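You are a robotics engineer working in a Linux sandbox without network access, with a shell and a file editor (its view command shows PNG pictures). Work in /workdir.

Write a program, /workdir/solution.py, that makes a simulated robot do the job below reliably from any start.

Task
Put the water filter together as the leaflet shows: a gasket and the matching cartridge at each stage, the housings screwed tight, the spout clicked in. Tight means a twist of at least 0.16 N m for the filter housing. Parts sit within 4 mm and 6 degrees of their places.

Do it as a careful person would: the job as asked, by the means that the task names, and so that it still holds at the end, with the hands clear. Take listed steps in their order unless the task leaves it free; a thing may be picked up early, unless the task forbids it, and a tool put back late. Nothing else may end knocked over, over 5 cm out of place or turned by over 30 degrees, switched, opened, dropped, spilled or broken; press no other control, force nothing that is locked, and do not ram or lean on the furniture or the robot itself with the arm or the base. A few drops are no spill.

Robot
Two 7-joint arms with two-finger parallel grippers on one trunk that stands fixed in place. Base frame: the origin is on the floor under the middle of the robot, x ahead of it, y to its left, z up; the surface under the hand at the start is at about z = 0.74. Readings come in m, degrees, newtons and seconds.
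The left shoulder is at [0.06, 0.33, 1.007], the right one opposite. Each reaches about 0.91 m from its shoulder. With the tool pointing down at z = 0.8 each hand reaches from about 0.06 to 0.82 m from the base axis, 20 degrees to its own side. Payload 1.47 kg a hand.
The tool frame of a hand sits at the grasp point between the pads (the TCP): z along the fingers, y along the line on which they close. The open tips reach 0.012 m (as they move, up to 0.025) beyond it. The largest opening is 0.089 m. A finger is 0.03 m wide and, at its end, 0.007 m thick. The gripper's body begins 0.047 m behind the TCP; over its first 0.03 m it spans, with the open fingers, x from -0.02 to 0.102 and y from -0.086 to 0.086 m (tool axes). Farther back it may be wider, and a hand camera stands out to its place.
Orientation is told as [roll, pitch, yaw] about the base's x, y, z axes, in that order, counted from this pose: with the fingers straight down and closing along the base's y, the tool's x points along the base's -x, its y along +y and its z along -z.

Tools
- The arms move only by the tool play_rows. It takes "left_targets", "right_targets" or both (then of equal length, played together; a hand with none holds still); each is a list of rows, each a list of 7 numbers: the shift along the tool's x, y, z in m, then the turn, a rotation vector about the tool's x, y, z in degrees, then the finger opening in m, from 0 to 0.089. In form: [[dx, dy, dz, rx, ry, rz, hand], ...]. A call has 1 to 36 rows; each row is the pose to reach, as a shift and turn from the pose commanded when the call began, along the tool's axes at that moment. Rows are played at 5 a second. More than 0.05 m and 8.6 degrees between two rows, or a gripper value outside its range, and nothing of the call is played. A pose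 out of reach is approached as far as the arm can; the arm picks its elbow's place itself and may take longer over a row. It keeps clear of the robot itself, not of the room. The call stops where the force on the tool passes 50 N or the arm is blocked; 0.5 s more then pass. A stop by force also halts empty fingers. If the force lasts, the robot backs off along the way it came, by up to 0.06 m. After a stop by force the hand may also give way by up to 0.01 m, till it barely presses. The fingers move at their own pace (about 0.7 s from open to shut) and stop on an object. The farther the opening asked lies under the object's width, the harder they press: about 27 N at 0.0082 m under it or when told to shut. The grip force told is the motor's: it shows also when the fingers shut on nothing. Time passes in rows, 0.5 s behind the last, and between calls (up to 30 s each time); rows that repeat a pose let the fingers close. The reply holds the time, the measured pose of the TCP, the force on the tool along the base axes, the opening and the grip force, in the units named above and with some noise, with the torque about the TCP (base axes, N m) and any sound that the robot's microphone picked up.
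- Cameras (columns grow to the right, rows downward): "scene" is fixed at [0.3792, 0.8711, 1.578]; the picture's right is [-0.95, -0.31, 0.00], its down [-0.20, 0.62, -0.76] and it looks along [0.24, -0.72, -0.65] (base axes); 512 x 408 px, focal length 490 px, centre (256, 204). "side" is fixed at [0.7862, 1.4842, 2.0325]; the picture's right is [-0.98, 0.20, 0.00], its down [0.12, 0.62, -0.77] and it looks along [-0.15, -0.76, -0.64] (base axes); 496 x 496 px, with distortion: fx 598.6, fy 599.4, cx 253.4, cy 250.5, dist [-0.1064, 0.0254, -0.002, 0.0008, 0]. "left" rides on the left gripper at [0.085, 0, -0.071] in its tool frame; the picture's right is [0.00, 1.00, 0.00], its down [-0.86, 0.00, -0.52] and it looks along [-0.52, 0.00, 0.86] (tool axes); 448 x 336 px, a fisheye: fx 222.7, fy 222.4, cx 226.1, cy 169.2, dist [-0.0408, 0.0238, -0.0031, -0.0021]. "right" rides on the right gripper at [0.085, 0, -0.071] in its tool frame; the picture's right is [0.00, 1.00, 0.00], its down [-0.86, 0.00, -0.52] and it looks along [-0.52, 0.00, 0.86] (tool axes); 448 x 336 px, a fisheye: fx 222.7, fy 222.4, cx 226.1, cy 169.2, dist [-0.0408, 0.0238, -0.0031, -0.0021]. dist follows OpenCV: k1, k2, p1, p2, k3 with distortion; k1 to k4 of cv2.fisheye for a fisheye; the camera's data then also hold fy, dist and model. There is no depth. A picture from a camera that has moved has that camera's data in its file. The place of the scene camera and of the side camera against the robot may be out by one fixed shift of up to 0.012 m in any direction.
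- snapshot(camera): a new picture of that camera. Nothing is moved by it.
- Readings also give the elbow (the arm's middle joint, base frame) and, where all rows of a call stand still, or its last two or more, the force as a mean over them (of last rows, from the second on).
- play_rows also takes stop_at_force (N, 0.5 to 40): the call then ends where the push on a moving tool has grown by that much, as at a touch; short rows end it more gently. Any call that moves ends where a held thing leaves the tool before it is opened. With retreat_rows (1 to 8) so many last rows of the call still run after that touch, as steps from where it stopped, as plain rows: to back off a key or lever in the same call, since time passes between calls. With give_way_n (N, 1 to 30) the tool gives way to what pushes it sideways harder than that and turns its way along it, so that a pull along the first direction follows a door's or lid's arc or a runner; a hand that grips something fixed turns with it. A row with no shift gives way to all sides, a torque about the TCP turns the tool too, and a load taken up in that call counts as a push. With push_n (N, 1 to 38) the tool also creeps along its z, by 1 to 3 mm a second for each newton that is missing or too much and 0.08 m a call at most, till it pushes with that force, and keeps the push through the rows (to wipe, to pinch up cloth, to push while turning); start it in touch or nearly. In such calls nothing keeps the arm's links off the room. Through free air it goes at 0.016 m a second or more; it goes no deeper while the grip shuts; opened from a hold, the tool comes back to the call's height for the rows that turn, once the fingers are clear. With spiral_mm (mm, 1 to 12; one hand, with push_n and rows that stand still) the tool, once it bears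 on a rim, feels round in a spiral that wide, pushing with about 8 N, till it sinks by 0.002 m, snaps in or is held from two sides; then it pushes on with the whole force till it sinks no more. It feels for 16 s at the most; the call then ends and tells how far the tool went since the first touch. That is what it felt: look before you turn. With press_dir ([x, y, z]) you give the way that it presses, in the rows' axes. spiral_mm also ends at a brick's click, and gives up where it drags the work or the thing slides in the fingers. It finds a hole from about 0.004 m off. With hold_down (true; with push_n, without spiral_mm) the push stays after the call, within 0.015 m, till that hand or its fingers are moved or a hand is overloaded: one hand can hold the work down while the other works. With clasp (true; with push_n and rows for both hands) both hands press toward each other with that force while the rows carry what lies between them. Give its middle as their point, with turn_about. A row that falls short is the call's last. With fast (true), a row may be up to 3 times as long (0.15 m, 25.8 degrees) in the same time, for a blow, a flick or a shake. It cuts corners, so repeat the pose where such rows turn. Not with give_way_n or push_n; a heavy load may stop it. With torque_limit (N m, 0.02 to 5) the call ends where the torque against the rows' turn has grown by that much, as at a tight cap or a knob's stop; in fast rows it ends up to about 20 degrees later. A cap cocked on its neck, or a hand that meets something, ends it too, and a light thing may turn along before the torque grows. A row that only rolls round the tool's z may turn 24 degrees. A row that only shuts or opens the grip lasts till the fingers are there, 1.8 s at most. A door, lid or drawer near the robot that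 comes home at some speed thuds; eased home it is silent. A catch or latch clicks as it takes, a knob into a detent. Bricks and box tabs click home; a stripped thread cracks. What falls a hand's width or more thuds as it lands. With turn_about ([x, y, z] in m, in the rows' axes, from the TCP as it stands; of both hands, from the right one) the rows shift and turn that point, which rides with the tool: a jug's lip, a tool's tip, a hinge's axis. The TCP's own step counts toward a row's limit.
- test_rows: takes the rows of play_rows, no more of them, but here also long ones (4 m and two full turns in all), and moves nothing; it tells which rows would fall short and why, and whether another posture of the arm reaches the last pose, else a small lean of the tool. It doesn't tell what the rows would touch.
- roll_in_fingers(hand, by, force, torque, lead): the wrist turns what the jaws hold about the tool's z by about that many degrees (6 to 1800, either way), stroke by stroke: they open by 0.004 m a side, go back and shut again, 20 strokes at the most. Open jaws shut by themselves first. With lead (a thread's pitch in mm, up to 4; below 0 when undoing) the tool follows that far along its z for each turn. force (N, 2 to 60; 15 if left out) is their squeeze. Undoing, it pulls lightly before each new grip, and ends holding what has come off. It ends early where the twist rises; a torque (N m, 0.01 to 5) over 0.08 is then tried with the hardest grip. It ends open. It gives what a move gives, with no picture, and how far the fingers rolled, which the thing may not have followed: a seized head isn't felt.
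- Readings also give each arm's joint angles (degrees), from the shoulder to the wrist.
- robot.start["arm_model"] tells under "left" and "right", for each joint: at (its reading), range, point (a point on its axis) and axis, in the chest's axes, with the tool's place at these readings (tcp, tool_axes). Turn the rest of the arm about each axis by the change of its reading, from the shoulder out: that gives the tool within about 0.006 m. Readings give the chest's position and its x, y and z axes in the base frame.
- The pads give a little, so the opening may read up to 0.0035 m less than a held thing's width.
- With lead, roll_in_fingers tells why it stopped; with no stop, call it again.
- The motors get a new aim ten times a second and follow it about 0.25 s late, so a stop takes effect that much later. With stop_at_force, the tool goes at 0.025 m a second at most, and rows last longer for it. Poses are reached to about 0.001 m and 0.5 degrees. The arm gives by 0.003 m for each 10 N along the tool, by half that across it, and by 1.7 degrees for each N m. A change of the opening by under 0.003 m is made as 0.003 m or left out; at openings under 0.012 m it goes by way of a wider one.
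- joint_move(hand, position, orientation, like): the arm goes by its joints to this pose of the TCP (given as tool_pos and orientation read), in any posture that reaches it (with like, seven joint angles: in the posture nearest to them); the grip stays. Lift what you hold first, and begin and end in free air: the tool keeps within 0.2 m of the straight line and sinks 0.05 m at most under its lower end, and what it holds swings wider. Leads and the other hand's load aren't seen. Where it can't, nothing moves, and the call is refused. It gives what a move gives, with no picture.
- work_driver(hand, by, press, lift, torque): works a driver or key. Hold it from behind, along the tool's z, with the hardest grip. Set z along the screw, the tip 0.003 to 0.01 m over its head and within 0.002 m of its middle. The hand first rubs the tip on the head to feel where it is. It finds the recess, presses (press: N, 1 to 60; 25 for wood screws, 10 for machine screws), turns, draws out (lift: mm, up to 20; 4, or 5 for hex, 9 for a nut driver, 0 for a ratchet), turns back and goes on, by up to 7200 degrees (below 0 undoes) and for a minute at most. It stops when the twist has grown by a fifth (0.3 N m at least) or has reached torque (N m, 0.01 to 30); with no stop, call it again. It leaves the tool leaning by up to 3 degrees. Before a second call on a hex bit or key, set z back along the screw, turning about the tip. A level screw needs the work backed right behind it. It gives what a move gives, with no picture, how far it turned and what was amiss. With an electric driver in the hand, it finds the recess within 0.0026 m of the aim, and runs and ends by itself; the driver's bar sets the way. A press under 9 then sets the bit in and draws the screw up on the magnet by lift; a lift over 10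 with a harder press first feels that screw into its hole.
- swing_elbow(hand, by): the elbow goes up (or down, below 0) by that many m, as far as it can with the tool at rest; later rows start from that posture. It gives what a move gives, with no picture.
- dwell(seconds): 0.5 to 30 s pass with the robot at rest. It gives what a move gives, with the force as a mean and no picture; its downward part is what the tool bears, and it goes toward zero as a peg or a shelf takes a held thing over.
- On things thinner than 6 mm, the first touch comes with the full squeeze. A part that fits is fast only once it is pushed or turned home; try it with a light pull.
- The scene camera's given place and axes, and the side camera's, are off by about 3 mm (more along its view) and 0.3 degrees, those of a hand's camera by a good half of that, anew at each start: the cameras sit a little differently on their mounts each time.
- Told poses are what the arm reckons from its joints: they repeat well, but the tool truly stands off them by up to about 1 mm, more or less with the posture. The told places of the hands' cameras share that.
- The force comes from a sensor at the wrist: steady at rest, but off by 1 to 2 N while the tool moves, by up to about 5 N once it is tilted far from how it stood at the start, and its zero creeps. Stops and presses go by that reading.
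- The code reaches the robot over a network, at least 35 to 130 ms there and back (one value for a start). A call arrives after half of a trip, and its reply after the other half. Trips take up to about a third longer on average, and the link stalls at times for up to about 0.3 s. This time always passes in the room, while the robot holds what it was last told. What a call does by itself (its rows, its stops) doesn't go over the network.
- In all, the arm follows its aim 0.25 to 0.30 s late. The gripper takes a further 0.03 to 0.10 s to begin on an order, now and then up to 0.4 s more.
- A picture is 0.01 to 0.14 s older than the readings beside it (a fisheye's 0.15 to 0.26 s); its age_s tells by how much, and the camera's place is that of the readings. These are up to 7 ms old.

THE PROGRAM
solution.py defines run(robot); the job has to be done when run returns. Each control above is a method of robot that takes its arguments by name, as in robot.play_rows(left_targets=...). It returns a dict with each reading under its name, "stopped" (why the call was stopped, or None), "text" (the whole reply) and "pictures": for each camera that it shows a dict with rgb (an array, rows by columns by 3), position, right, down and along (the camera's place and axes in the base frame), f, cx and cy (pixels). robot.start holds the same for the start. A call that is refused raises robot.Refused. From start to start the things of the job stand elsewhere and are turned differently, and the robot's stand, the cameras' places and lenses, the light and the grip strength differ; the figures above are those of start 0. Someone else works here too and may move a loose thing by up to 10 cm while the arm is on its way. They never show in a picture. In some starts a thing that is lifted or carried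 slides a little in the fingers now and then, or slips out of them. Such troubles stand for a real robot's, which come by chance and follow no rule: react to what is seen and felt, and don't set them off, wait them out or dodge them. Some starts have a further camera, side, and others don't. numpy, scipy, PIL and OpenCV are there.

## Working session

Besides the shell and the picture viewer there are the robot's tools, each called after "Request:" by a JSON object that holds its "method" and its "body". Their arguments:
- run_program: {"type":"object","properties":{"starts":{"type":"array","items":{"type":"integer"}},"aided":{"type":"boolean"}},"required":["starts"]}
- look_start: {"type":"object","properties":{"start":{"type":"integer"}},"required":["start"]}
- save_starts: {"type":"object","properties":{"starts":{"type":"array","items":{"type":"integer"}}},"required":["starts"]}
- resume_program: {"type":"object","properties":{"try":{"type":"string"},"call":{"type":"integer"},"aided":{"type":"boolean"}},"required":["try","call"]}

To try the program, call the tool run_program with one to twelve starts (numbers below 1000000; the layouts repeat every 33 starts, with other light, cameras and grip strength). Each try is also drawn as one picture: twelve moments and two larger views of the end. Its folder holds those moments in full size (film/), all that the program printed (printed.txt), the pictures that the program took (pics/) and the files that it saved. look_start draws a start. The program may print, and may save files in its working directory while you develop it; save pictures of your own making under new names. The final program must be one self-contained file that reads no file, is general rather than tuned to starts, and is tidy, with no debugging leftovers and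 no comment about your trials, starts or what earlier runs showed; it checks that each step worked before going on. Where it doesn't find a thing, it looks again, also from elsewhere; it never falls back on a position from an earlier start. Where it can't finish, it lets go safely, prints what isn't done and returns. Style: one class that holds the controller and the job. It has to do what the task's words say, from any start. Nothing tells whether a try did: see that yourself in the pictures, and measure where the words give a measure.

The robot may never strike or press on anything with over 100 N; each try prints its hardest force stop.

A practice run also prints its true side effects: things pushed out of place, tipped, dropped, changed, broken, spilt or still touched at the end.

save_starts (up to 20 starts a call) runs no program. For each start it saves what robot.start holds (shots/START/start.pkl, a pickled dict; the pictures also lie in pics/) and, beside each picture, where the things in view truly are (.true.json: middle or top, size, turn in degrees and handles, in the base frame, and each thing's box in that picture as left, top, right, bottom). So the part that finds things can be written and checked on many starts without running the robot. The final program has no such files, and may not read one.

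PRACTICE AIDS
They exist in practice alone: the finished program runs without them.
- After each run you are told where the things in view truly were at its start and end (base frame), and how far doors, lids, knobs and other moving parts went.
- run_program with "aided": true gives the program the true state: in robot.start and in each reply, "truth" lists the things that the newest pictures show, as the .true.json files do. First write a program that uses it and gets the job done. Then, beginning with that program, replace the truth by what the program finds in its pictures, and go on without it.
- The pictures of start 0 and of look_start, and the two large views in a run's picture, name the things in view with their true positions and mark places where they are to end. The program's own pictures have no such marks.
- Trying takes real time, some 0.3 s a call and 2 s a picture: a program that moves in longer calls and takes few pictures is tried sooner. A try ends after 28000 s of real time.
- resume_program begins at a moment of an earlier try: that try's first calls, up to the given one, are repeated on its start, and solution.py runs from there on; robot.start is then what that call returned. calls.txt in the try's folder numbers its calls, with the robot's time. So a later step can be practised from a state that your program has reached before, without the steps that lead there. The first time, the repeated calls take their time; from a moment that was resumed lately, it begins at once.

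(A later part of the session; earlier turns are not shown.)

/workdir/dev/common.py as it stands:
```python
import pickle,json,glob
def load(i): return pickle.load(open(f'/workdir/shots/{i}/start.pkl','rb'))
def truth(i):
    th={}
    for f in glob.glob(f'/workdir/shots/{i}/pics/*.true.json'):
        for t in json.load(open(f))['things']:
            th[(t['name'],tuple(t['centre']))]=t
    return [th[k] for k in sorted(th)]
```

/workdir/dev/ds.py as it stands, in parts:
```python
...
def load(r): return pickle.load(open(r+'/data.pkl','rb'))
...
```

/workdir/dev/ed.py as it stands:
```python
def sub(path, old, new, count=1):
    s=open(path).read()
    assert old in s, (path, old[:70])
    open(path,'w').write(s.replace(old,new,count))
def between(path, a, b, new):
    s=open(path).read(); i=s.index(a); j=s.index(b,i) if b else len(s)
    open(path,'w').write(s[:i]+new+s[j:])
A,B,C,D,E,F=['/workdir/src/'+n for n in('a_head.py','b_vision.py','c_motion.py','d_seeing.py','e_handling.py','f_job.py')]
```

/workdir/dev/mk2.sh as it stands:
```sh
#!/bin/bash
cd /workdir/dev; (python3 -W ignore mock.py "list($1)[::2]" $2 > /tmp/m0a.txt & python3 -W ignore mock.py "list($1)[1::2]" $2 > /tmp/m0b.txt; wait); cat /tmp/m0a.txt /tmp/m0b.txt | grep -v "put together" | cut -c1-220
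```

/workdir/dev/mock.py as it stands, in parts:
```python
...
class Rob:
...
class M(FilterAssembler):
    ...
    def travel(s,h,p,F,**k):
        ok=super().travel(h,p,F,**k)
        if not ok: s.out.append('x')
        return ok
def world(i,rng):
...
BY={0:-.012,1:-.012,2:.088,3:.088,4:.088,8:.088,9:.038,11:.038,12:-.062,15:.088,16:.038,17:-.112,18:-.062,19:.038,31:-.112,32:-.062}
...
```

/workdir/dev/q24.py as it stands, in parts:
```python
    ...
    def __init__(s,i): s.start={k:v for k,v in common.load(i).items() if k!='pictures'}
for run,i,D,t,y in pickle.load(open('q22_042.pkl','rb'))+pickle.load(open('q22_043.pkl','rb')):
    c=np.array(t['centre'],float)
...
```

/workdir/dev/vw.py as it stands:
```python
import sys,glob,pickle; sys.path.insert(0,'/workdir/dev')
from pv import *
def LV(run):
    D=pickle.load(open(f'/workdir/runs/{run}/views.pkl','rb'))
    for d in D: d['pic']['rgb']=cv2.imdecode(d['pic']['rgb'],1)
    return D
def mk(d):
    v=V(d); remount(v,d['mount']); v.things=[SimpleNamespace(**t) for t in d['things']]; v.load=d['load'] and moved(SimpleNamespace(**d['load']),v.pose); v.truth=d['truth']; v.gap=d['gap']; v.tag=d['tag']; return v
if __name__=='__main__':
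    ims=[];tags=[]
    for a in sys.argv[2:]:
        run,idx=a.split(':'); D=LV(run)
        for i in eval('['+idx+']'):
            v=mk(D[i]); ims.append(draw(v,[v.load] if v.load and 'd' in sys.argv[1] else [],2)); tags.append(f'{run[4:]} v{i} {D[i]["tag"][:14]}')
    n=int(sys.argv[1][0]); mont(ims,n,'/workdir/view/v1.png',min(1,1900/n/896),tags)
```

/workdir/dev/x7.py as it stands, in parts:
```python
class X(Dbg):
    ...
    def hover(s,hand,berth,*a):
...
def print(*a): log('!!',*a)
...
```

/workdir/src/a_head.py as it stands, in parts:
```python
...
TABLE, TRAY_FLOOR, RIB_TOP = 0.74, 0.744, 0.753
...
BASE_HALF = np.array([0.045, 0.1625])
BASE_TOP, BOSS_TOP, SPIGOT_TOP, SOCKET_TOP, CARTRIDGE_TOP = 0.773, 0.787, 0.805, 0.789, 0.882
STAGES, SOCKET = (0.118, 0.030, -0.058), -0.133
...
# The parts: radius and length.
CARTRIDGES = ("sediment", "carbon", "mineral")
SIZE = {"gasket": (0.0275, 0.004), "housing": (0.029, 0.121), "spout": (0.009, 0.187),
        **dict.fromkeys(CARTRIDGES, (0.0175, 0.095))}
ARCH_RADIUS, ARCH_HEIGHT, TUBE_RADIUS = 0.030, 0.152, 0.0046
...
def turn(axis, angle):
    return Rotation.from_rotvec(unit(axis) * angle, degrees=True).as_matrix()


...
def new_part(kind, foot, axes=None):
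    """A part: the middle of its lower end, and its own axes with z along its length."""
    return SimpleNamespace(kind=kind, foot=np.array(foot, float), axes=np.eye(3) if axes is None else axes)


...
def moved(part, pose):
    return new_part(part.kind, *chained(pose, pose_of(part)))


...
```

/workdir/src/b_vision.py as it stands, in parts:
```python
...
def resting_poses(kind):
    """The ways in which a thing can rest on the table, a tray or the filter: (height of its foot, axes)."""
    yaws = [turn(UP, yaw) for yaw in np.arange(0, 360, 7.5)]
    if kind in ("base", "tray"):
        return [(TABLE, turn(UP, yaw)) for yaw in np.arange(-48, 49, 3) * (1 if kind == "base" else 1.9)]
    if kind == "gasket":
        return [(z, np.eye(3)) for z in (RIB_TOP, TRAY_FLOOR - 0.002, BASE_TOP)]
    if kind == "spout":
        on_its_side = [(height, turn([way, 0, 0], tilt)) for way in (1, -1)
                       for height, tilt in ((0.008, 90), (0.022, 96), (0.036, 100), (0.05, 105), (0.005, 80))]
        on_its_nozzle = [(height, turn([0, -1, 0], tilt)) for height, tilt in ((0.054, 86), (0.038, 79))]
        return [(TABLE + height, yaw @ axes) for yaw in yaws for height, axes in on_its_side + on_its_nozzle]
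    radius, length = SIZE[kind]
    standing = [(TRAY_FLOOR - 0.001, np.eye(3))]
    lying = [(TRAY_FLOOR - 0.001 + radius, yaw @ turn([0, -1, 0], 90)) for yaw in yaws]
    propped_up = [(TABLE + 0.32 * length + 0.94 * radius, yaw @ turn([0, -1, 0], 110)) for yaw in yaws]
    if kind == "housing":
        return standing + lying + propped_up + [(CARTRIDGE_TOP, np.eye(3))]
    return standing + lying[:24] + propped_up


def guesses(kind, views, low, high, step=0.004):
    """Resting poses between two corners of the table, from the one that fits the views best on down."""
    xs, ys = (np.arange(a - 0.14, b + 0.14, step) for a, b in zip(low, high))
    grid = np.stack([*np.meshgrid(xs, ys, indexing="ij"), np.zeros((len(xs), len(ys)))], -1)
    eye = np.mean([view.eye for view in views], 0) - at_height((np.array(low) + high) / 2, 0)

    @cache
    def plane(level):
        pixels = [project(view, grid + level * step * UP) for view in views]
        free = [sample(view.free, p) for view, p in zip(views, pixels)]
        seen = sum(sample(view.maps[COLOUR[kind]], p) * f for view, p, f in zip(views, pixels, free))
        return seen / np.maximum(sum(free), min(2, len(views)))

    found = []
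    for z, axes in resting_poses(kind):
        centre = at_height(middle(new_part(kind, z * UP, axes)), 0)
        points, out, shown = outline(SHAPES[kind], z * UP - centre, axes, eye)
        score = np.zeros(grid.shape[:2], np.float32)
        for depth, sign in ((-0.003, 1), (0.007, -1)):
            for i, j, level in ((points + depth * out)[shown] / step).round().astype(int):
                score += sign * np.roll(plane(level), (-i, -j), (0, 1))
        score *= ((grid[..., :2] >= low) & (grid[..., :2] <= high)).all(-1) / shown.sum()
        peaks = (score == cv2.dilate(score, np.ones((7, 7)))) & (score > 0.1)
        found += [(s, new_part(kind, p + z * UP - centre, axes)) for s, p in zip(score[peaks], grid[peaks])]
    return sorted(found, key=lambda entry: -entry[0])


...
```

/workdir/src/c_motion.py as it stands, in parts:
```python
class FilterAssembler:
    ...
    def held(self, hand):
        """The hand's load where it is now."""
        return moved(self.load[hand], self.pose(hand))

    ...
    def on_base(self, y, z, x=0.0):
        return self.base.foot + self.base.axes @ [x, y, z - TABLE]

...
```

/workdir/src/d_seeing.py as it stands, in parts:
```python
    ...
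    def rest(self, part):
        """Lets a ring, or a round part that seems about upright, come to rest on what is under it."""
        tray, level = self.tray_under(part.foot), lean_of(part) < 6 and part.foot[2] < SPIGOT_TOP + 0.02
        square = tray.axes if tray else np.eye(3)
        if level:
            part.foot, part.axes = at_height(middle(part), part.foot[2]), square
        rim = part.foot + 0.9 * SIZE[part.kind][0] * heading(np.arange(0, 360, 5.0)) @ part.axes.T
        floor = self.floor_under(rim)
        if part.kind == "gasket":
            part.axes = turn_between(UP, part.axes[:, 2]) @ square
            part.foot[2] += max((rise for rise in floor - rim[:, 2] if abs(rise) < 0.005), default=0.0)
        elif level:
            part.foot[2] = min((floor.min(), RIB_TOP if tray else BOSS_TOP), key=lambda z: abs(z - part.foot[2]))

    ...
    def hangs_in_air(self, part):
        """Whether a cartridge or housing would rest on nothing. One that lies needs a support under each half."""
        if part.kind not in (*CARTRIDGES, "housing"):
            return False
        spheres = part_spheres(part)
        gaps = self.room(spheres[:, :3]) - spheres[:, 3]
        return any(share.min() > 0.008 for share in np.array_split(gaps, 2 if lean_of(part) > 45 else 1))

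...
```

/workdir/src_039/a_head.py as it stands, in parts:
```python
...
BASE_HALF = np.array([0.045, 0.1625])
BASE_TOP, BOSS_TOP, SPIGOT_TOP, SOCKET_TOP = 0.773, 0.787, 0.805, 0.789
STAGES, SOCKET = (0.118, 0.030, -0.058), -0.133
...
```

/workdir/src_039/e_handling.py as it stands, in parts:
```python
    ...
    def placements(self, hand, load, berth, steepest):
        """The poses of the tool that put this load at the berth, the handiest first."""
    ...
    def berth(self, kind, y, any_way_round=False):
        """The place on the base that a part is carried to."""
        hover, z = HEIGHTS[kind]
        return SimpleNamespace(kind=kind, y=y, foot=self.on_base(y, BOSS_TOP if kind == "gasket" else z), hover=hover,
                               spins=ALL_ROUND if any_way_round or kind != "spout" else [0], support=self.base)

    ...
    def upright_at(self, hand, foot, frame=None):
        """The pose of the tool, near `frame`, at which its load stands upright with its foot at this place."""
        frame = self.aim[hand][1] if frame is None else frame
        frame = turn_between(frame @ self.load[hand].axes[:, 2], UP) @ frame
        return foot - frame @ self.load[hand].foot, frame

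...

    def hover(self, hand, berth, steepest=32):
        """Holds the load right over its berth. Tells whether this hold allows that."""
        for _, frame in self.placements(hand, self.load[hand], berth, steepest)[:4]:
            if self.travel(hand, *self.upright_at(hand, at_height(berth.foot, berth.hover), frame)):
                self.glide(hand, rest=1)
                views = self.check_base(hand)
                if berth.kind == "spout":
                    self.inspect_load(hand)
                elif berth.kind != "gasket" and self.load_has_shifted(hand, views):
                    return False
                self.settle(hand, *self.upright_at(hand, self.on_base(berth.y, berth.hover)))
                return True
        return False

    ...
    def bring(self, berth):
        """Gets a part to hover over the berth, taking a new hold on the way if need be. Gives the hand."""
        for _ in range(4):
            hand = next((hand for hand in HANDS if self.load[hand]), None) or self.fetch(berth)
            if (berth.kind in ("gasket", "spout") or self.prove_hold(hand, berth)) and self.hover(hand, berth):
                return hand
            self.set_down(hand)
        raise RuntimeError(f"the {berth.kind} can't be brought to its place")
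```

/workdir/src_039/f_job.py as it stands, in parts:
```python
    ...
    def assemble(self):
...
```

```bash
cd /workdir/dev; grep -n -A14 "DROP C \[625.3" ../runs/044_start0/log.txt | cut -c1-150; python3 q22.py collect 044; sed -i "s/for run,i,D,t,y in pickle.load(open('q22_042.pkl','rb'))+pickle.load(open('q22_043.pkl','rb')):/for run,i,D,t,y in sum((pickle.load(open(f,'rb')) for f in sorted(glob.glob('q22_*.pkl'))),[]):/" q24.py; python3 -W ignore q24.py "c[2]>0.88"; python3 -W ignore q22.py find 044 | sed 's/|rk//; s/ pl 0\/0//g'
```

```text
77:   DROP C [625.3 105.0 905.2] -> [('fil', [622, 105, 941], 5)]
78-!! Trouble: dropped.
79-   271/177 play_rows ['heard: thud']
80-     v38 housing NO 2 ev 0.85 0.24 0.01 sc 0.25 [646.2 105.9 844.2] err [-107.8 469.9 40.2] tilt 0.8/0
81-   289/185 scan (0, (15, 55, 95), 0.34, 0.7) {}
82-   304/197 scan (0.35, (15, 55, 95), 0.34, 0.7) {}
83-   313/201 STRAIGHTEN left J[-120, 59, 127, 124, -43, 98, -78] J[-23, -24, -1, 128, 0, 75, -121]
84-     v44 tray OK 3 ev 0.99 0.97 0.95 sc 1.45 [716.8 326.7 740.0] err [-0.2 0.7 0.0] tilt 0.0/0 yaw 5.3/5.0
85-     v44 gasket OK 3 ev 0.99 0.77 0.99 sc 1.27 [667.0 410.2 755.0] err [0.0 0.2 -0.0] tilt 0.0/0
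86-     v44 gasket OK 3 ev 0.99 0.86 1.00 sc 1.35 [683.4 235.9 755.0] err [-0.6 0.9 -0.0] tilt 0.0/0
87-     v44 gasket OK 3 ev 0.99 0.82 1.00 sc 1.32 [675.1 322.9 755.0] err [0.1 0.9 -0.0] tilt 0.0/0
88-     v44 housing NO 3 ev 0.97 0.34 0.07 sc 0.37 [640.1 187.9 785.7] err [-113.9 551.9 -18.3] tilt 116.9/0
89-     v44 housing NO 3 ev 0.99 0.30 0.10 sc 0.35 [630.0 185.8 785.3] err [-124.0 549.8 -18.7] tilt 115.1/0
90-     v44 housing NO 3 ev 0.99 0.26 0.10 sc 0.30 [479.1 534.3 771.6] err [402.1 368.3 697.6] tilt 93.6/90
91-     v44 housing NO 3 ev 0.99 0.30 0.05 sc 0.33 [611.8 208.7 785.3] err [-142.2 572.7 -18.7] tilt 115.6/0
043 | 0 | 41 | 3 | [636 93 910]
043 | 0 | 50 | 4 | [636 93 910]
044 | 12 | 79 | 3 | [595 -23 912]
044 | 12 | 88 | 4 | [595 -23 912]
044 | 12 | 88 | 4 | [604 -30 914]
044 | 12 | 88 | 4 | [620 -42 915]
044 | 6 | 59 | 3 | [606 99 912]
044 | 6 | 68 | 4 | [606 99 912]
0|65|4|hou|[565, 66, 789]|114|[0]
0|77|3|hou|[565, 66, 789]|114|[3]|* e2 t114 pl 30/14
12|79|3|hou|[595, -23, 912]|43|[]
12|88|4|hou|[595, -23, 912]|43|[]
12|88|4|hou|[604, -30, 914]|39|[]
12|88|4|hou|[620, -42, 915]|30|[]
14|39|3|hou|[556, 32, 787]|111|[0]|* e2 t113 pl 28/14
14|47|4|hou|[556, 32, 787]|111|[1]| e2 t110|* e1 t111 pl 20/9
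14|47|4|hou|[559, 122, 788]|111|[0]|* e2 t110 pl 20/9
14|59|3|hou|[559, 122, 788]|111|[1]| e3 t91|* e1 t111 pl 20/7
14|59|3|hou|[504, -150, 769]|90|[0]|* e3 t91 pl 40/21
17|39|3|hou|[507, -97, 769]|90|[0]|* e3 t89 pl 44/28
17|47|4|hou|[508, -146, 769]|90|[0]|* e1 t90 pl 40/27| e2 t114
17|47|4|hou|[563, -45, 789]|113|[7]| e1 t90|* e2 t114 pl 30/14
17|65|3|hou|[509, -234, 769]|90|[2]| e3 t90|* e3 t89 pl 42/27
17|65|3|hou|[478, -105, 768]|91|[1]|* e3 t90 pl 48/28| e3 t89
6|50|4|hou|[558, 91, 787]|110|[0]|* e1 t111 pl 28/10
6|59|3|sed|[639, 105, 837]|9|[]
6|59|3|hou|[558, 91, 787]|110|[5]
6|59|3|hou|[606, 99, 912]|33|[]
6|68|4|sed|[639, 105, 837]|9|[]
6|68|4|hou|[606, 99, 912]|33|[]| e1 t111
```

```bash
cd /workdir/dev; python3 - <<'EOF'
from ed import *
between(B,'''    standing = [(TRAY_FLOOR - 0.001, np.eye(3))]''','''

def guesses''','''    lying = [(TRAY_FLOOR - 0.001 + radius, yaw @ turn([0, -1, 0], 90)) for yaw in yaws]
    propped_up = [(TABLE + 0.32 * length + 0.94 * radius, yaw @ turn([0, -1, 0], 110)) for yaw in yaws]
    return [(TRAY_FLOOR - 0.001, np.eye(3))] + lying[:48 if kind == "housing" else 24] + propped_up
''')
sub(B,'on the table, a tray or the filter:','on the table, a tray or the base:')
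sub(A,'BASE_TOP, BOSS_TOP, SPIGOT_TOP, SOCKET_TOP, CARTRIDGE_TOP = 0.773, 0.787, 0.805, 0.789, 0.882','BASE_TOP, BOSS_TOP, SPIGOT_TOP, SOCKET_TOP = 0.773, 0.787, 0.805, 0.789')
sub(D,' and part.foot[2] < SPIGOT_TOP + 0.02','')
sub(E,'''    def hover(self, hand, berth, steepest=32):
        """Holds the load right over its berth. Tells whether this hold allows that."""
        for _, frame in self.placements(hand, self.load[hand], berth, steepest)[:4]:
''','''    def hover(self, hand, berth, steepest=32):
        """Holds the load right over its berth. Tells whether this hold allows that.

        A part that can roll is raised over the base's front edge: should it fall there, it tips forward
        and can't roll towards the edge of the table.
        """
        ledge = self.on_base(berth.y, BASE_TOP + 0.012, -BASE_HALF[0] - SIZE[berth.kind][0] / 2)
        for _, frame in self.placements(hand, self.load[hand], berth, steepest)[:4]:
            if berth.kind in CYLINDERS:
                self.travel(hand, *self.upright_at(hand, ledge, frame))
''')
sub(E,'''elif berth.kind != "gasket" and self.load_has_shifted''','''elif berth.kind in CYLINDERS and self.load_has_shifted''')
sub(E,'''(berth.kind in ("gasket", "spout") or self.prove_hold''','''(berth.kind not in CYLINDERS or self.prove_hold''')
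sub(D,'''part.kind not in (*CARTRIDGES, "housing")''','''part.kind not in CYLINDERS''')
sub(A,'''CARTRIDGES = ("sediment", "carbon", "mineral")
''','''CARTRIDGES = ("sediment", "carbon", "mineral")
CYLINDERS = (*CARTRIDGES, "housing")
''')
EOF
cat > m5.py <<'EOF'
import sys; sys.argv=sys.argv[:2]
from mock import *
class N(M):
    def follow(s,h,poses,**k):
        if s.load[h] and s.load[h].kind in CYLINDERS and not k and len(poses)>3:
            F=[moved(s.load[h],p).foot for p in poses]; s.tr.append((s.load[h].kind[:3],[(int(1000*f[0]),int(1000*(f[1]-s.table_middle)),int(1000*f[2])) for f,g in zip(F,F[1:]) if np.linalg.norm(f-g)<1e-6]))
        return super().follow(h,poses,**k)
for i in eval(sys.argv[1]):
    rng=np.random.default_rng(i); r=Rob(common.load(i)); c=N(r); r.c=c; c.out=[]; c.tr=[]; c.loose=world(i,rng); c.table_middle=BY.get(i,-.012); c.base=new_part('base',[.645,c.table_middle,TABLE]); c.assemble()
    for t in c.tr:
        if t[1]: print(*t)
EOF
python3 -W ignore m5.py "[0]"; ./mk2.sh "range(33)"
```

```text
The water filter is put together.
min [(756, 449, 788), (520, 448, 788), (520, -67, 788), (525, -67, 788), (525, -67, 768)]
min [(525, -67, 759), (525, -67, 759)]
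min [(591, -57, 785)]
min [(591, -57, 832), (645, -57, 832), (645, -57, 832), (645, -57, 832)]
car [(767, 255, 788), (518, 256, 788), (519, 12, 788), (525, 12, 788), (525, 12, 768)]
car [(525, 12, 759), (525, 12, 759)]
car [(591, 30, 785)]
car [(591, 30, 832), (645, 30, 832), (645, 30, 832), (645, 30, 832)]
sed [(775, 314, 788), (519, 314, 788), (520, 92, 788), (525, 92, 788), (525, 92, 768)]
sed [(525, 92, 759), (525, 92, 759)]
sed [(591, 118, 785)]
sed [(591, 118, 832), (645, 118, 832), (645, 118, 832), (645, 118, 832)]
hou [(745, -265, 948), (525, 91, 948), (525, 91, 768)]
hou [(525, 91, 759), (525, 91, 759)]
hou [(585, 117, 785)]
hou [(585, 117, 906), (645, 117, 906), (645, 117, 906), (645, 117, 906)]
hou [(744, -351, 908), (524, 12, 908), (524, 12, 768)]
hou [(524, 12, 759), (524, 12, 759)]
hou [(585, 30, 785)]
hou [(585, 30, 906), (644, 30, 906), (644, 30, 906), (644, 30, 906)]
hou [(640, -450, 1008), (525, -68, 1008), (525, -68, 768)]
hou [(525, -68, 759), (525, -68, 759)]
hou [(585, -58, 785)]
hou [(585, -58, 906), (645, -58, 906), (645, -58, 906), (645, -58, 906)]
0 [] t 673 cpu 10 gL:4 gL:0 gL:0 mL:10 cL:10 sL:10 hR:18 hL:0 hR:10 hL:0 hR:0 hR:0 sR:2
2 [84] t 718 cpu 15 gL:0 gL:0 gL:0 mL:10 cL:0 sL:0 hR:0 RELAY(0) hL:0 hL:0 hR:18 hL:0 hR:0 RELAY(89) hL:0 hL:0 sR:2
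4 [-8] t 703 cpu 16 gL:0 gL:0 gL:0 mL:0 cL:0 sL:0 hR:10 RELAY(10) hL:0 hL:0 hR:18 hL:0 hR:0 RELAY(89) hL:0 hL:0 sR:2
6 [] t 661 cpu 10 gL:4 gL:0 gL:0 mL:10 cL:10 sL:10 hR:18 hL:0 hR:10 hL:0 hR:0 x hR:0 sR:2
8 [] t 682 cpu 13 gL:0 gL:0 gL:0 mL:10 cL:0 sL:0 hR:10 RELAY(10) hL:0 hL:0 hR:18 hL:0 hR:10 hL:0 sR:2
10 [] t 657 cpu 10 gL:4 gL:0 gL:0 mL:10 cL:0 sL:0 hR:18 hL:0 hR:10 hL:0 hR:0 hR:0 sR:2
12 [] t 654 cpu 10 gL:8 gL:0 gL:0 mL:18 cL:0 sL:0 hR:10 hL:0 hR:0 hR:0 hR:0 x hR:0 sR:2
14 [] t 667 cpu 9 gL:4 gL:0 gL:0 mL:10 cL:0 sL:0 hR:18 hL:0 hR:10 hL:0 hR:10 hR:0 sR:2
16 [] t 658 cpu 10 gL:0 gL:0 gL:0 mL:0 cL:0 sL:0 hR:25 hL:0 hR:18 hL:0 hR:10 hR:0 sR:2
18 [179] t 687 cpu 11 gL:8 gL:0 gL:0 mL:18 cL:0 sL:0 hR:10 hL:0 hR:0 hR:0 hR:45 RELAY(45) hR:0 hR:0 sR:2
20 [] t 669 cpu 10 gL:4 gL:0 gL:0 mL:10 cL:0 sL:0 hR:18 hL:0 hR:10 hL:0 hR:10 hR:0 sR:2
22 [-162] t 683 cpu 11 gL:4 gL:0 gL:0 mL:10 cL:0 sL:10 hR:18 hL:0 hR:10 hL:0 hR:45 RELAY(45) hR:0 hR:0 sR:2
24 [] t 659 cpu 12 gL:4 gL:0 gL:0 mL:10 cL:0 sL:10 hR:18 hL:0 hR:10 hL:0 hR:0 x hR:0 sR:2
26 [-2] t 703 cpu 10 gL:4 gL:0 gL:0 mL:10 cL:10 sL:10 hR:18 hL:0 hR:10 hL:0 hR:0 RELAY(89) hR:0 hR:0 sR:2
28 [4, -6] t 712 cpu 13 gL:4 gL:0 gL:0 mL:10 cL:0 sL:0 hR:18 hL:0 hR:0 RELAY(89) hR:10 hL:0 hR:0 RELAY(89) hR:0 hR:0 sR:2
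30 [167, 120] t 713 cpu 12 gL:4 gL:0 gL:0 mL:10 cL:0 sL:0 hR:18 hL:0 hR:15 RELAY(75) hR:10 hL:0 hR:30 RELAY(60) hR:0 hR:0 sR:2
32 [-119] t 676 cpu 10 gL:8 gL:0 gL:0 mL:18 cL:0 sL:0 hR:10 hL:0 hR:10 hR:0 hR:15 RELAY(75) hR:0 hR:0 sR:2
1 [-177] t 690 cpu 10 gL:8 gL:0 gL:0 mL:10 cL:0 sL:0 hR:18 hL:0 hR:10 hL:0 hR:21 RELAY(75) hR:0 hR:0 sR:2
3 [80] t 716 cpu 16 gL:0 gL:0 gL:0 mL:0 cL:0 sL:0 hR:10 RELAY(10) hL:0 x hL:0 hR:18 hL:0 hR:21 RELAY(75) hL:0 hL:0 sR:2
5 [165] t 685 cpu 11 gL:4 gL:0 gL:0 mL:10 cL:0 sL:0 hR:18 hL:0 hR:10 hL:0 hR:45 RELAY(45) hR:0 hR:0 sR:2
7 [] t 661 cpu 10 gL:4 gL:0 gL:0 mL:10 cL:0 sL:0 hR:18 hL:0 hR:10 hL:0 hR:10 hR:0 sR:2
9 [11] t 686 cpu 10 gL:0 gL:0 gL:0 mL:10 cL:0 sL:10 hR:25 hL:0 hR:18 hL:0 hR:0 RELAY(89) hR:10 hR:0 sR:2
11 [] t 658 cpu 10 gL:0 gL:0 gL:0 mL:10 cL:0 sL:0 hR:25 hL:0 hR:18 hL:0 hR:10 hR:0 sR:2
13 [-5, 7] t 717 cpu 11 gL:4 gL:0 gL:0 mL:10 cL:0 sL:0 hR:18 hL:0 hR:0 RELAY(89) hR:10 hL:0 hR:0 RELAY(89) hR:0 hR:0 sR:2
15 [] t 690 cpu 15 gL:0 gL:0 gL:0 mL:0 cL:0 sL:0 hR:10 RELAY(10) hL:0 hL:0 hR:18 hL:0 hR:10 hL:0 sR:2
17 [] t 649 cpu 11 gL:16 gL:4 gL:0 mL:18 cL:10 sL:0 hR:10 hL:0 hR:0 hR:0 hR:10 hR:0 sR:2
19 [] t 659 cpu 11 gL:0 gL:0 gL:0 mL:10 cL:0 sL:0 hR:25 hL:0 hR:18 hL:0 hR:10 hR:0 sR:2
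21 [37] t 695 cpu 11 gL:4 gL:0 gL:0 mL:10 cL:0 sL:0 hR:18 hL:0 hR:10 hL:0 hR:0 RELAY(89) hR:0 hR:0 sR:2
23 [-85] t 681 cpu 12 gL:4 gL:0 gL:0 mL:10 cL:10 sL:0 hR:18 hL:0 hR:10 hL:0 hR:0 RELAY(89) hR:0 hR:0 sR:2
25 [-179] t 686 cpu 11 gL:4 gL:0 gL:0 mL:10 cL:0 sL:0 hR:18 hL:0 hR:10 hL:0 hR:0 RELAY(89) hR:0 hR:0 sR:2
27 [-25] t 676 cpu 12 gL:4 gL:0 gL:0 mL:10 cL:0 sL:0 hR:18 hL:0 hR:10 hL:0 hR:0 RELAY(89) hR:0 hR:0 sR:2
29 [-165] t 681 cpu 11 gL:4 gL:0 gL:0 mL:10 cL:10 sL:0 hR:18 hL:0 hR:10 hL:0 hR:46 RELAY(45) hR:0 hR:0 sR:2
31 [148] t 692 cpu 11 gL:16 gL:4 gL:0 mL:18 cL:10 sL:0 hR:10 hL:0 hR:0 x hR:0 hR:15 RELAY(75) hR:0 hR:0 sR:2
```

```bash
cd /workdir/dev; cat > m6.py <<'EOF'
import sys; A_=sys.argv[:]; sys.argv=sys.argv[:2]
from mock import *
class N(M):
    on=False
    def prove_hold(s,h,b):
        s.on=True; s.hi=0; s.L=0; s.top=0; s.way=[]
        try: return super().prove_hold(h,b)
        finally: s.on=False; s.tr.append((b.kind[0],s.hi,s.L,s.top,s.way))
    def follow(s,h,poses,**k):
        if s.on and s.load[h]:
            F=np.array([s.held(h).foot]+[moved(s.load[h],p).foot for p in poses]); d=np.linalg.norm(np.diff(F,axis=0),axis=1)
            s.hi+=d[F[1:,2]>0.812].sum(); s.L+=d.sum(); s.top=max(s.top,F[:,2].max())
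            if len(poses)>6 and not k: s.way+=[(int(1000*f[0]),int(1000*(f[1]-s.table_middle)),int(1000*f[2])) for f,g in zip(F,F[1:]) if np.linalg.norm(f-g)<1e-6]
        return super().follow(h,poses,**k)
tot=[]
for i in eval(sys.argv[1]):
    rng=np.random.default_rng(i); r=Rob(common.load(i)); c=N(r); r.c=c; c.out=[]; c.tr=[]; c.loose=world(i,rng); c.table_middle=BY.get(i,-.012); c.base=new_part('base',[.645,c.table_middle,TABLE])
    t0=time.process_time()
    import io,contextlib
    with contextlib.redirect_stdout(io.StringIO()) as o: c.assemble()
    print(i,'' if 'together' in o.getvalue() and 'Trouble' not in o.getvalue() else o.getvalue(),'cpu %d'%(time.process_time()-t0),*['%s%d'%(t[0],1000*t[3]-740) for t in c.tr],'x'*c.out.count('x'),end=' | ')
    if len(A_)>2:
        for t in c.tr: print('\n   ',t[0],t[4],end='')
    tot+=c.tr
for k in 'h','msc': T=[t for t in tot if t[0] in k]; print('\n',k,'n',len(T),'high share %.2f'%np.mean([t[1]>0 for t in T]),'mean high length %.3f'%np.mean([t[1] for t in T]),'length %.3f'%np.mean([t[2] for t in T]),end='')
print()
EOF
cat > m6.sh <<'EOF'
cd /workdir/dev; (python3 -W ignore m6.py "range(0,33,2)" > /tmp/a.txt & python3 -W ignore m6.py "range(1,33,2)" > /tmp/b.txt; wait); cat /tmp/a.txt /tmp/b.txt
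EOF
bash m6.sh
```

```text
0  cpu 9 m48 c48 s48 h208 h171 h268  | 2  cpu 16 m48 c48 s48 h-740 h28 h183 h-740 h28  | 4  cpu 14 m48 c48 s48 h-740 h28 h208 h-740 h28  | 6  cpu 9 m48 c48 s48 h208 h100 h48 x | 8  cpu 13 m48 c48 s48 h-740 h28 h208 h268  | 10  cpu 9 m48 c48 s48 h208 h128 h48  | 12  cpu 8 m48 c48 s48 h208 h268 h98 x | 14  cpu 8 m48 c48 s48 h68 h208 h48  | 16  cpu 9 m48 c48 s48 h208 h208 h48  | 18  cpu 11 m48 c48 s48 h208 h208 h-740 h28  | 20  cpu 10 m48 c48 s48 h128 h171 h68  | 22  cpu 10 m48 c48 s48 h208 h48 h-740 h28  | 24  cpu 9 m48 c48 s48 h208 h208 h48 x | 26  cpu 10 m48 c48 s48 h208 h210 h-740 h28  | 28  cpu 11 m48 c48 s48 h208 h-740 h28 h-740 h28  | 30  cpu 10 m48 c48 s48 h208 h-740 h28 h-740 h28  | 32  cpu 7 m48 c48 s48 h208 h98 h-740 h28  | 
 h n 64 high share 0.47 mean high length 0.335 length 0.514
 msc n 51 high share 0.00 mean high length 0.000 length 0.644
1  cpu 10 m48 c48 s48 h208 h71 h-740 h28  | 3  cpu 12 m48 c48 s48 h-740 h28 h180 h-740 h28 x | 5  cpu 10 m48 c48 s48 h208 h98 h-740 h28  | 7  cpu 9 m48 c48 s48 h98 h171 h48  | 9  cpu 9 m48 c48 s48 h208 h48 h-740 h28  | 11  cpu 9 m48 c48 s48 h208 h208 h48  | 13  cpu 12 m48 c48 s48 h208 h-740 h28 h-740 h28  | 15  cpu 12 m48 c48 s48 h-740 h28 h208 h268  | 17  cpu 6 m48 c48 s48 h208 h208 h68  | 19  cpu 8 m48 c48 s48 h208 h184 h48  | 21  cpu 10 m48 c48 s48 h208 h171 h-740 h28  | 23  cpu 8 m48 c48 s48 h208 h168 h-740 h28  | 25  cpu 9 m48 c48 s48 h208 h51 h-740 h28  | 27  cpu 12 m48 c48 s48 h208 h48 h-740 h28  | 29  cpu 12 m48 c48 s48 h208 h171 h-740 h28  | 31  cpu 12 m48 c48 s48 h208 h208 h-740 h28 x | 
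 h n 62 high share 0.42 mean high length 0.295 length 0.476
 msc n 48 high share 0.00 mean high length 0.000 length 0.635
```

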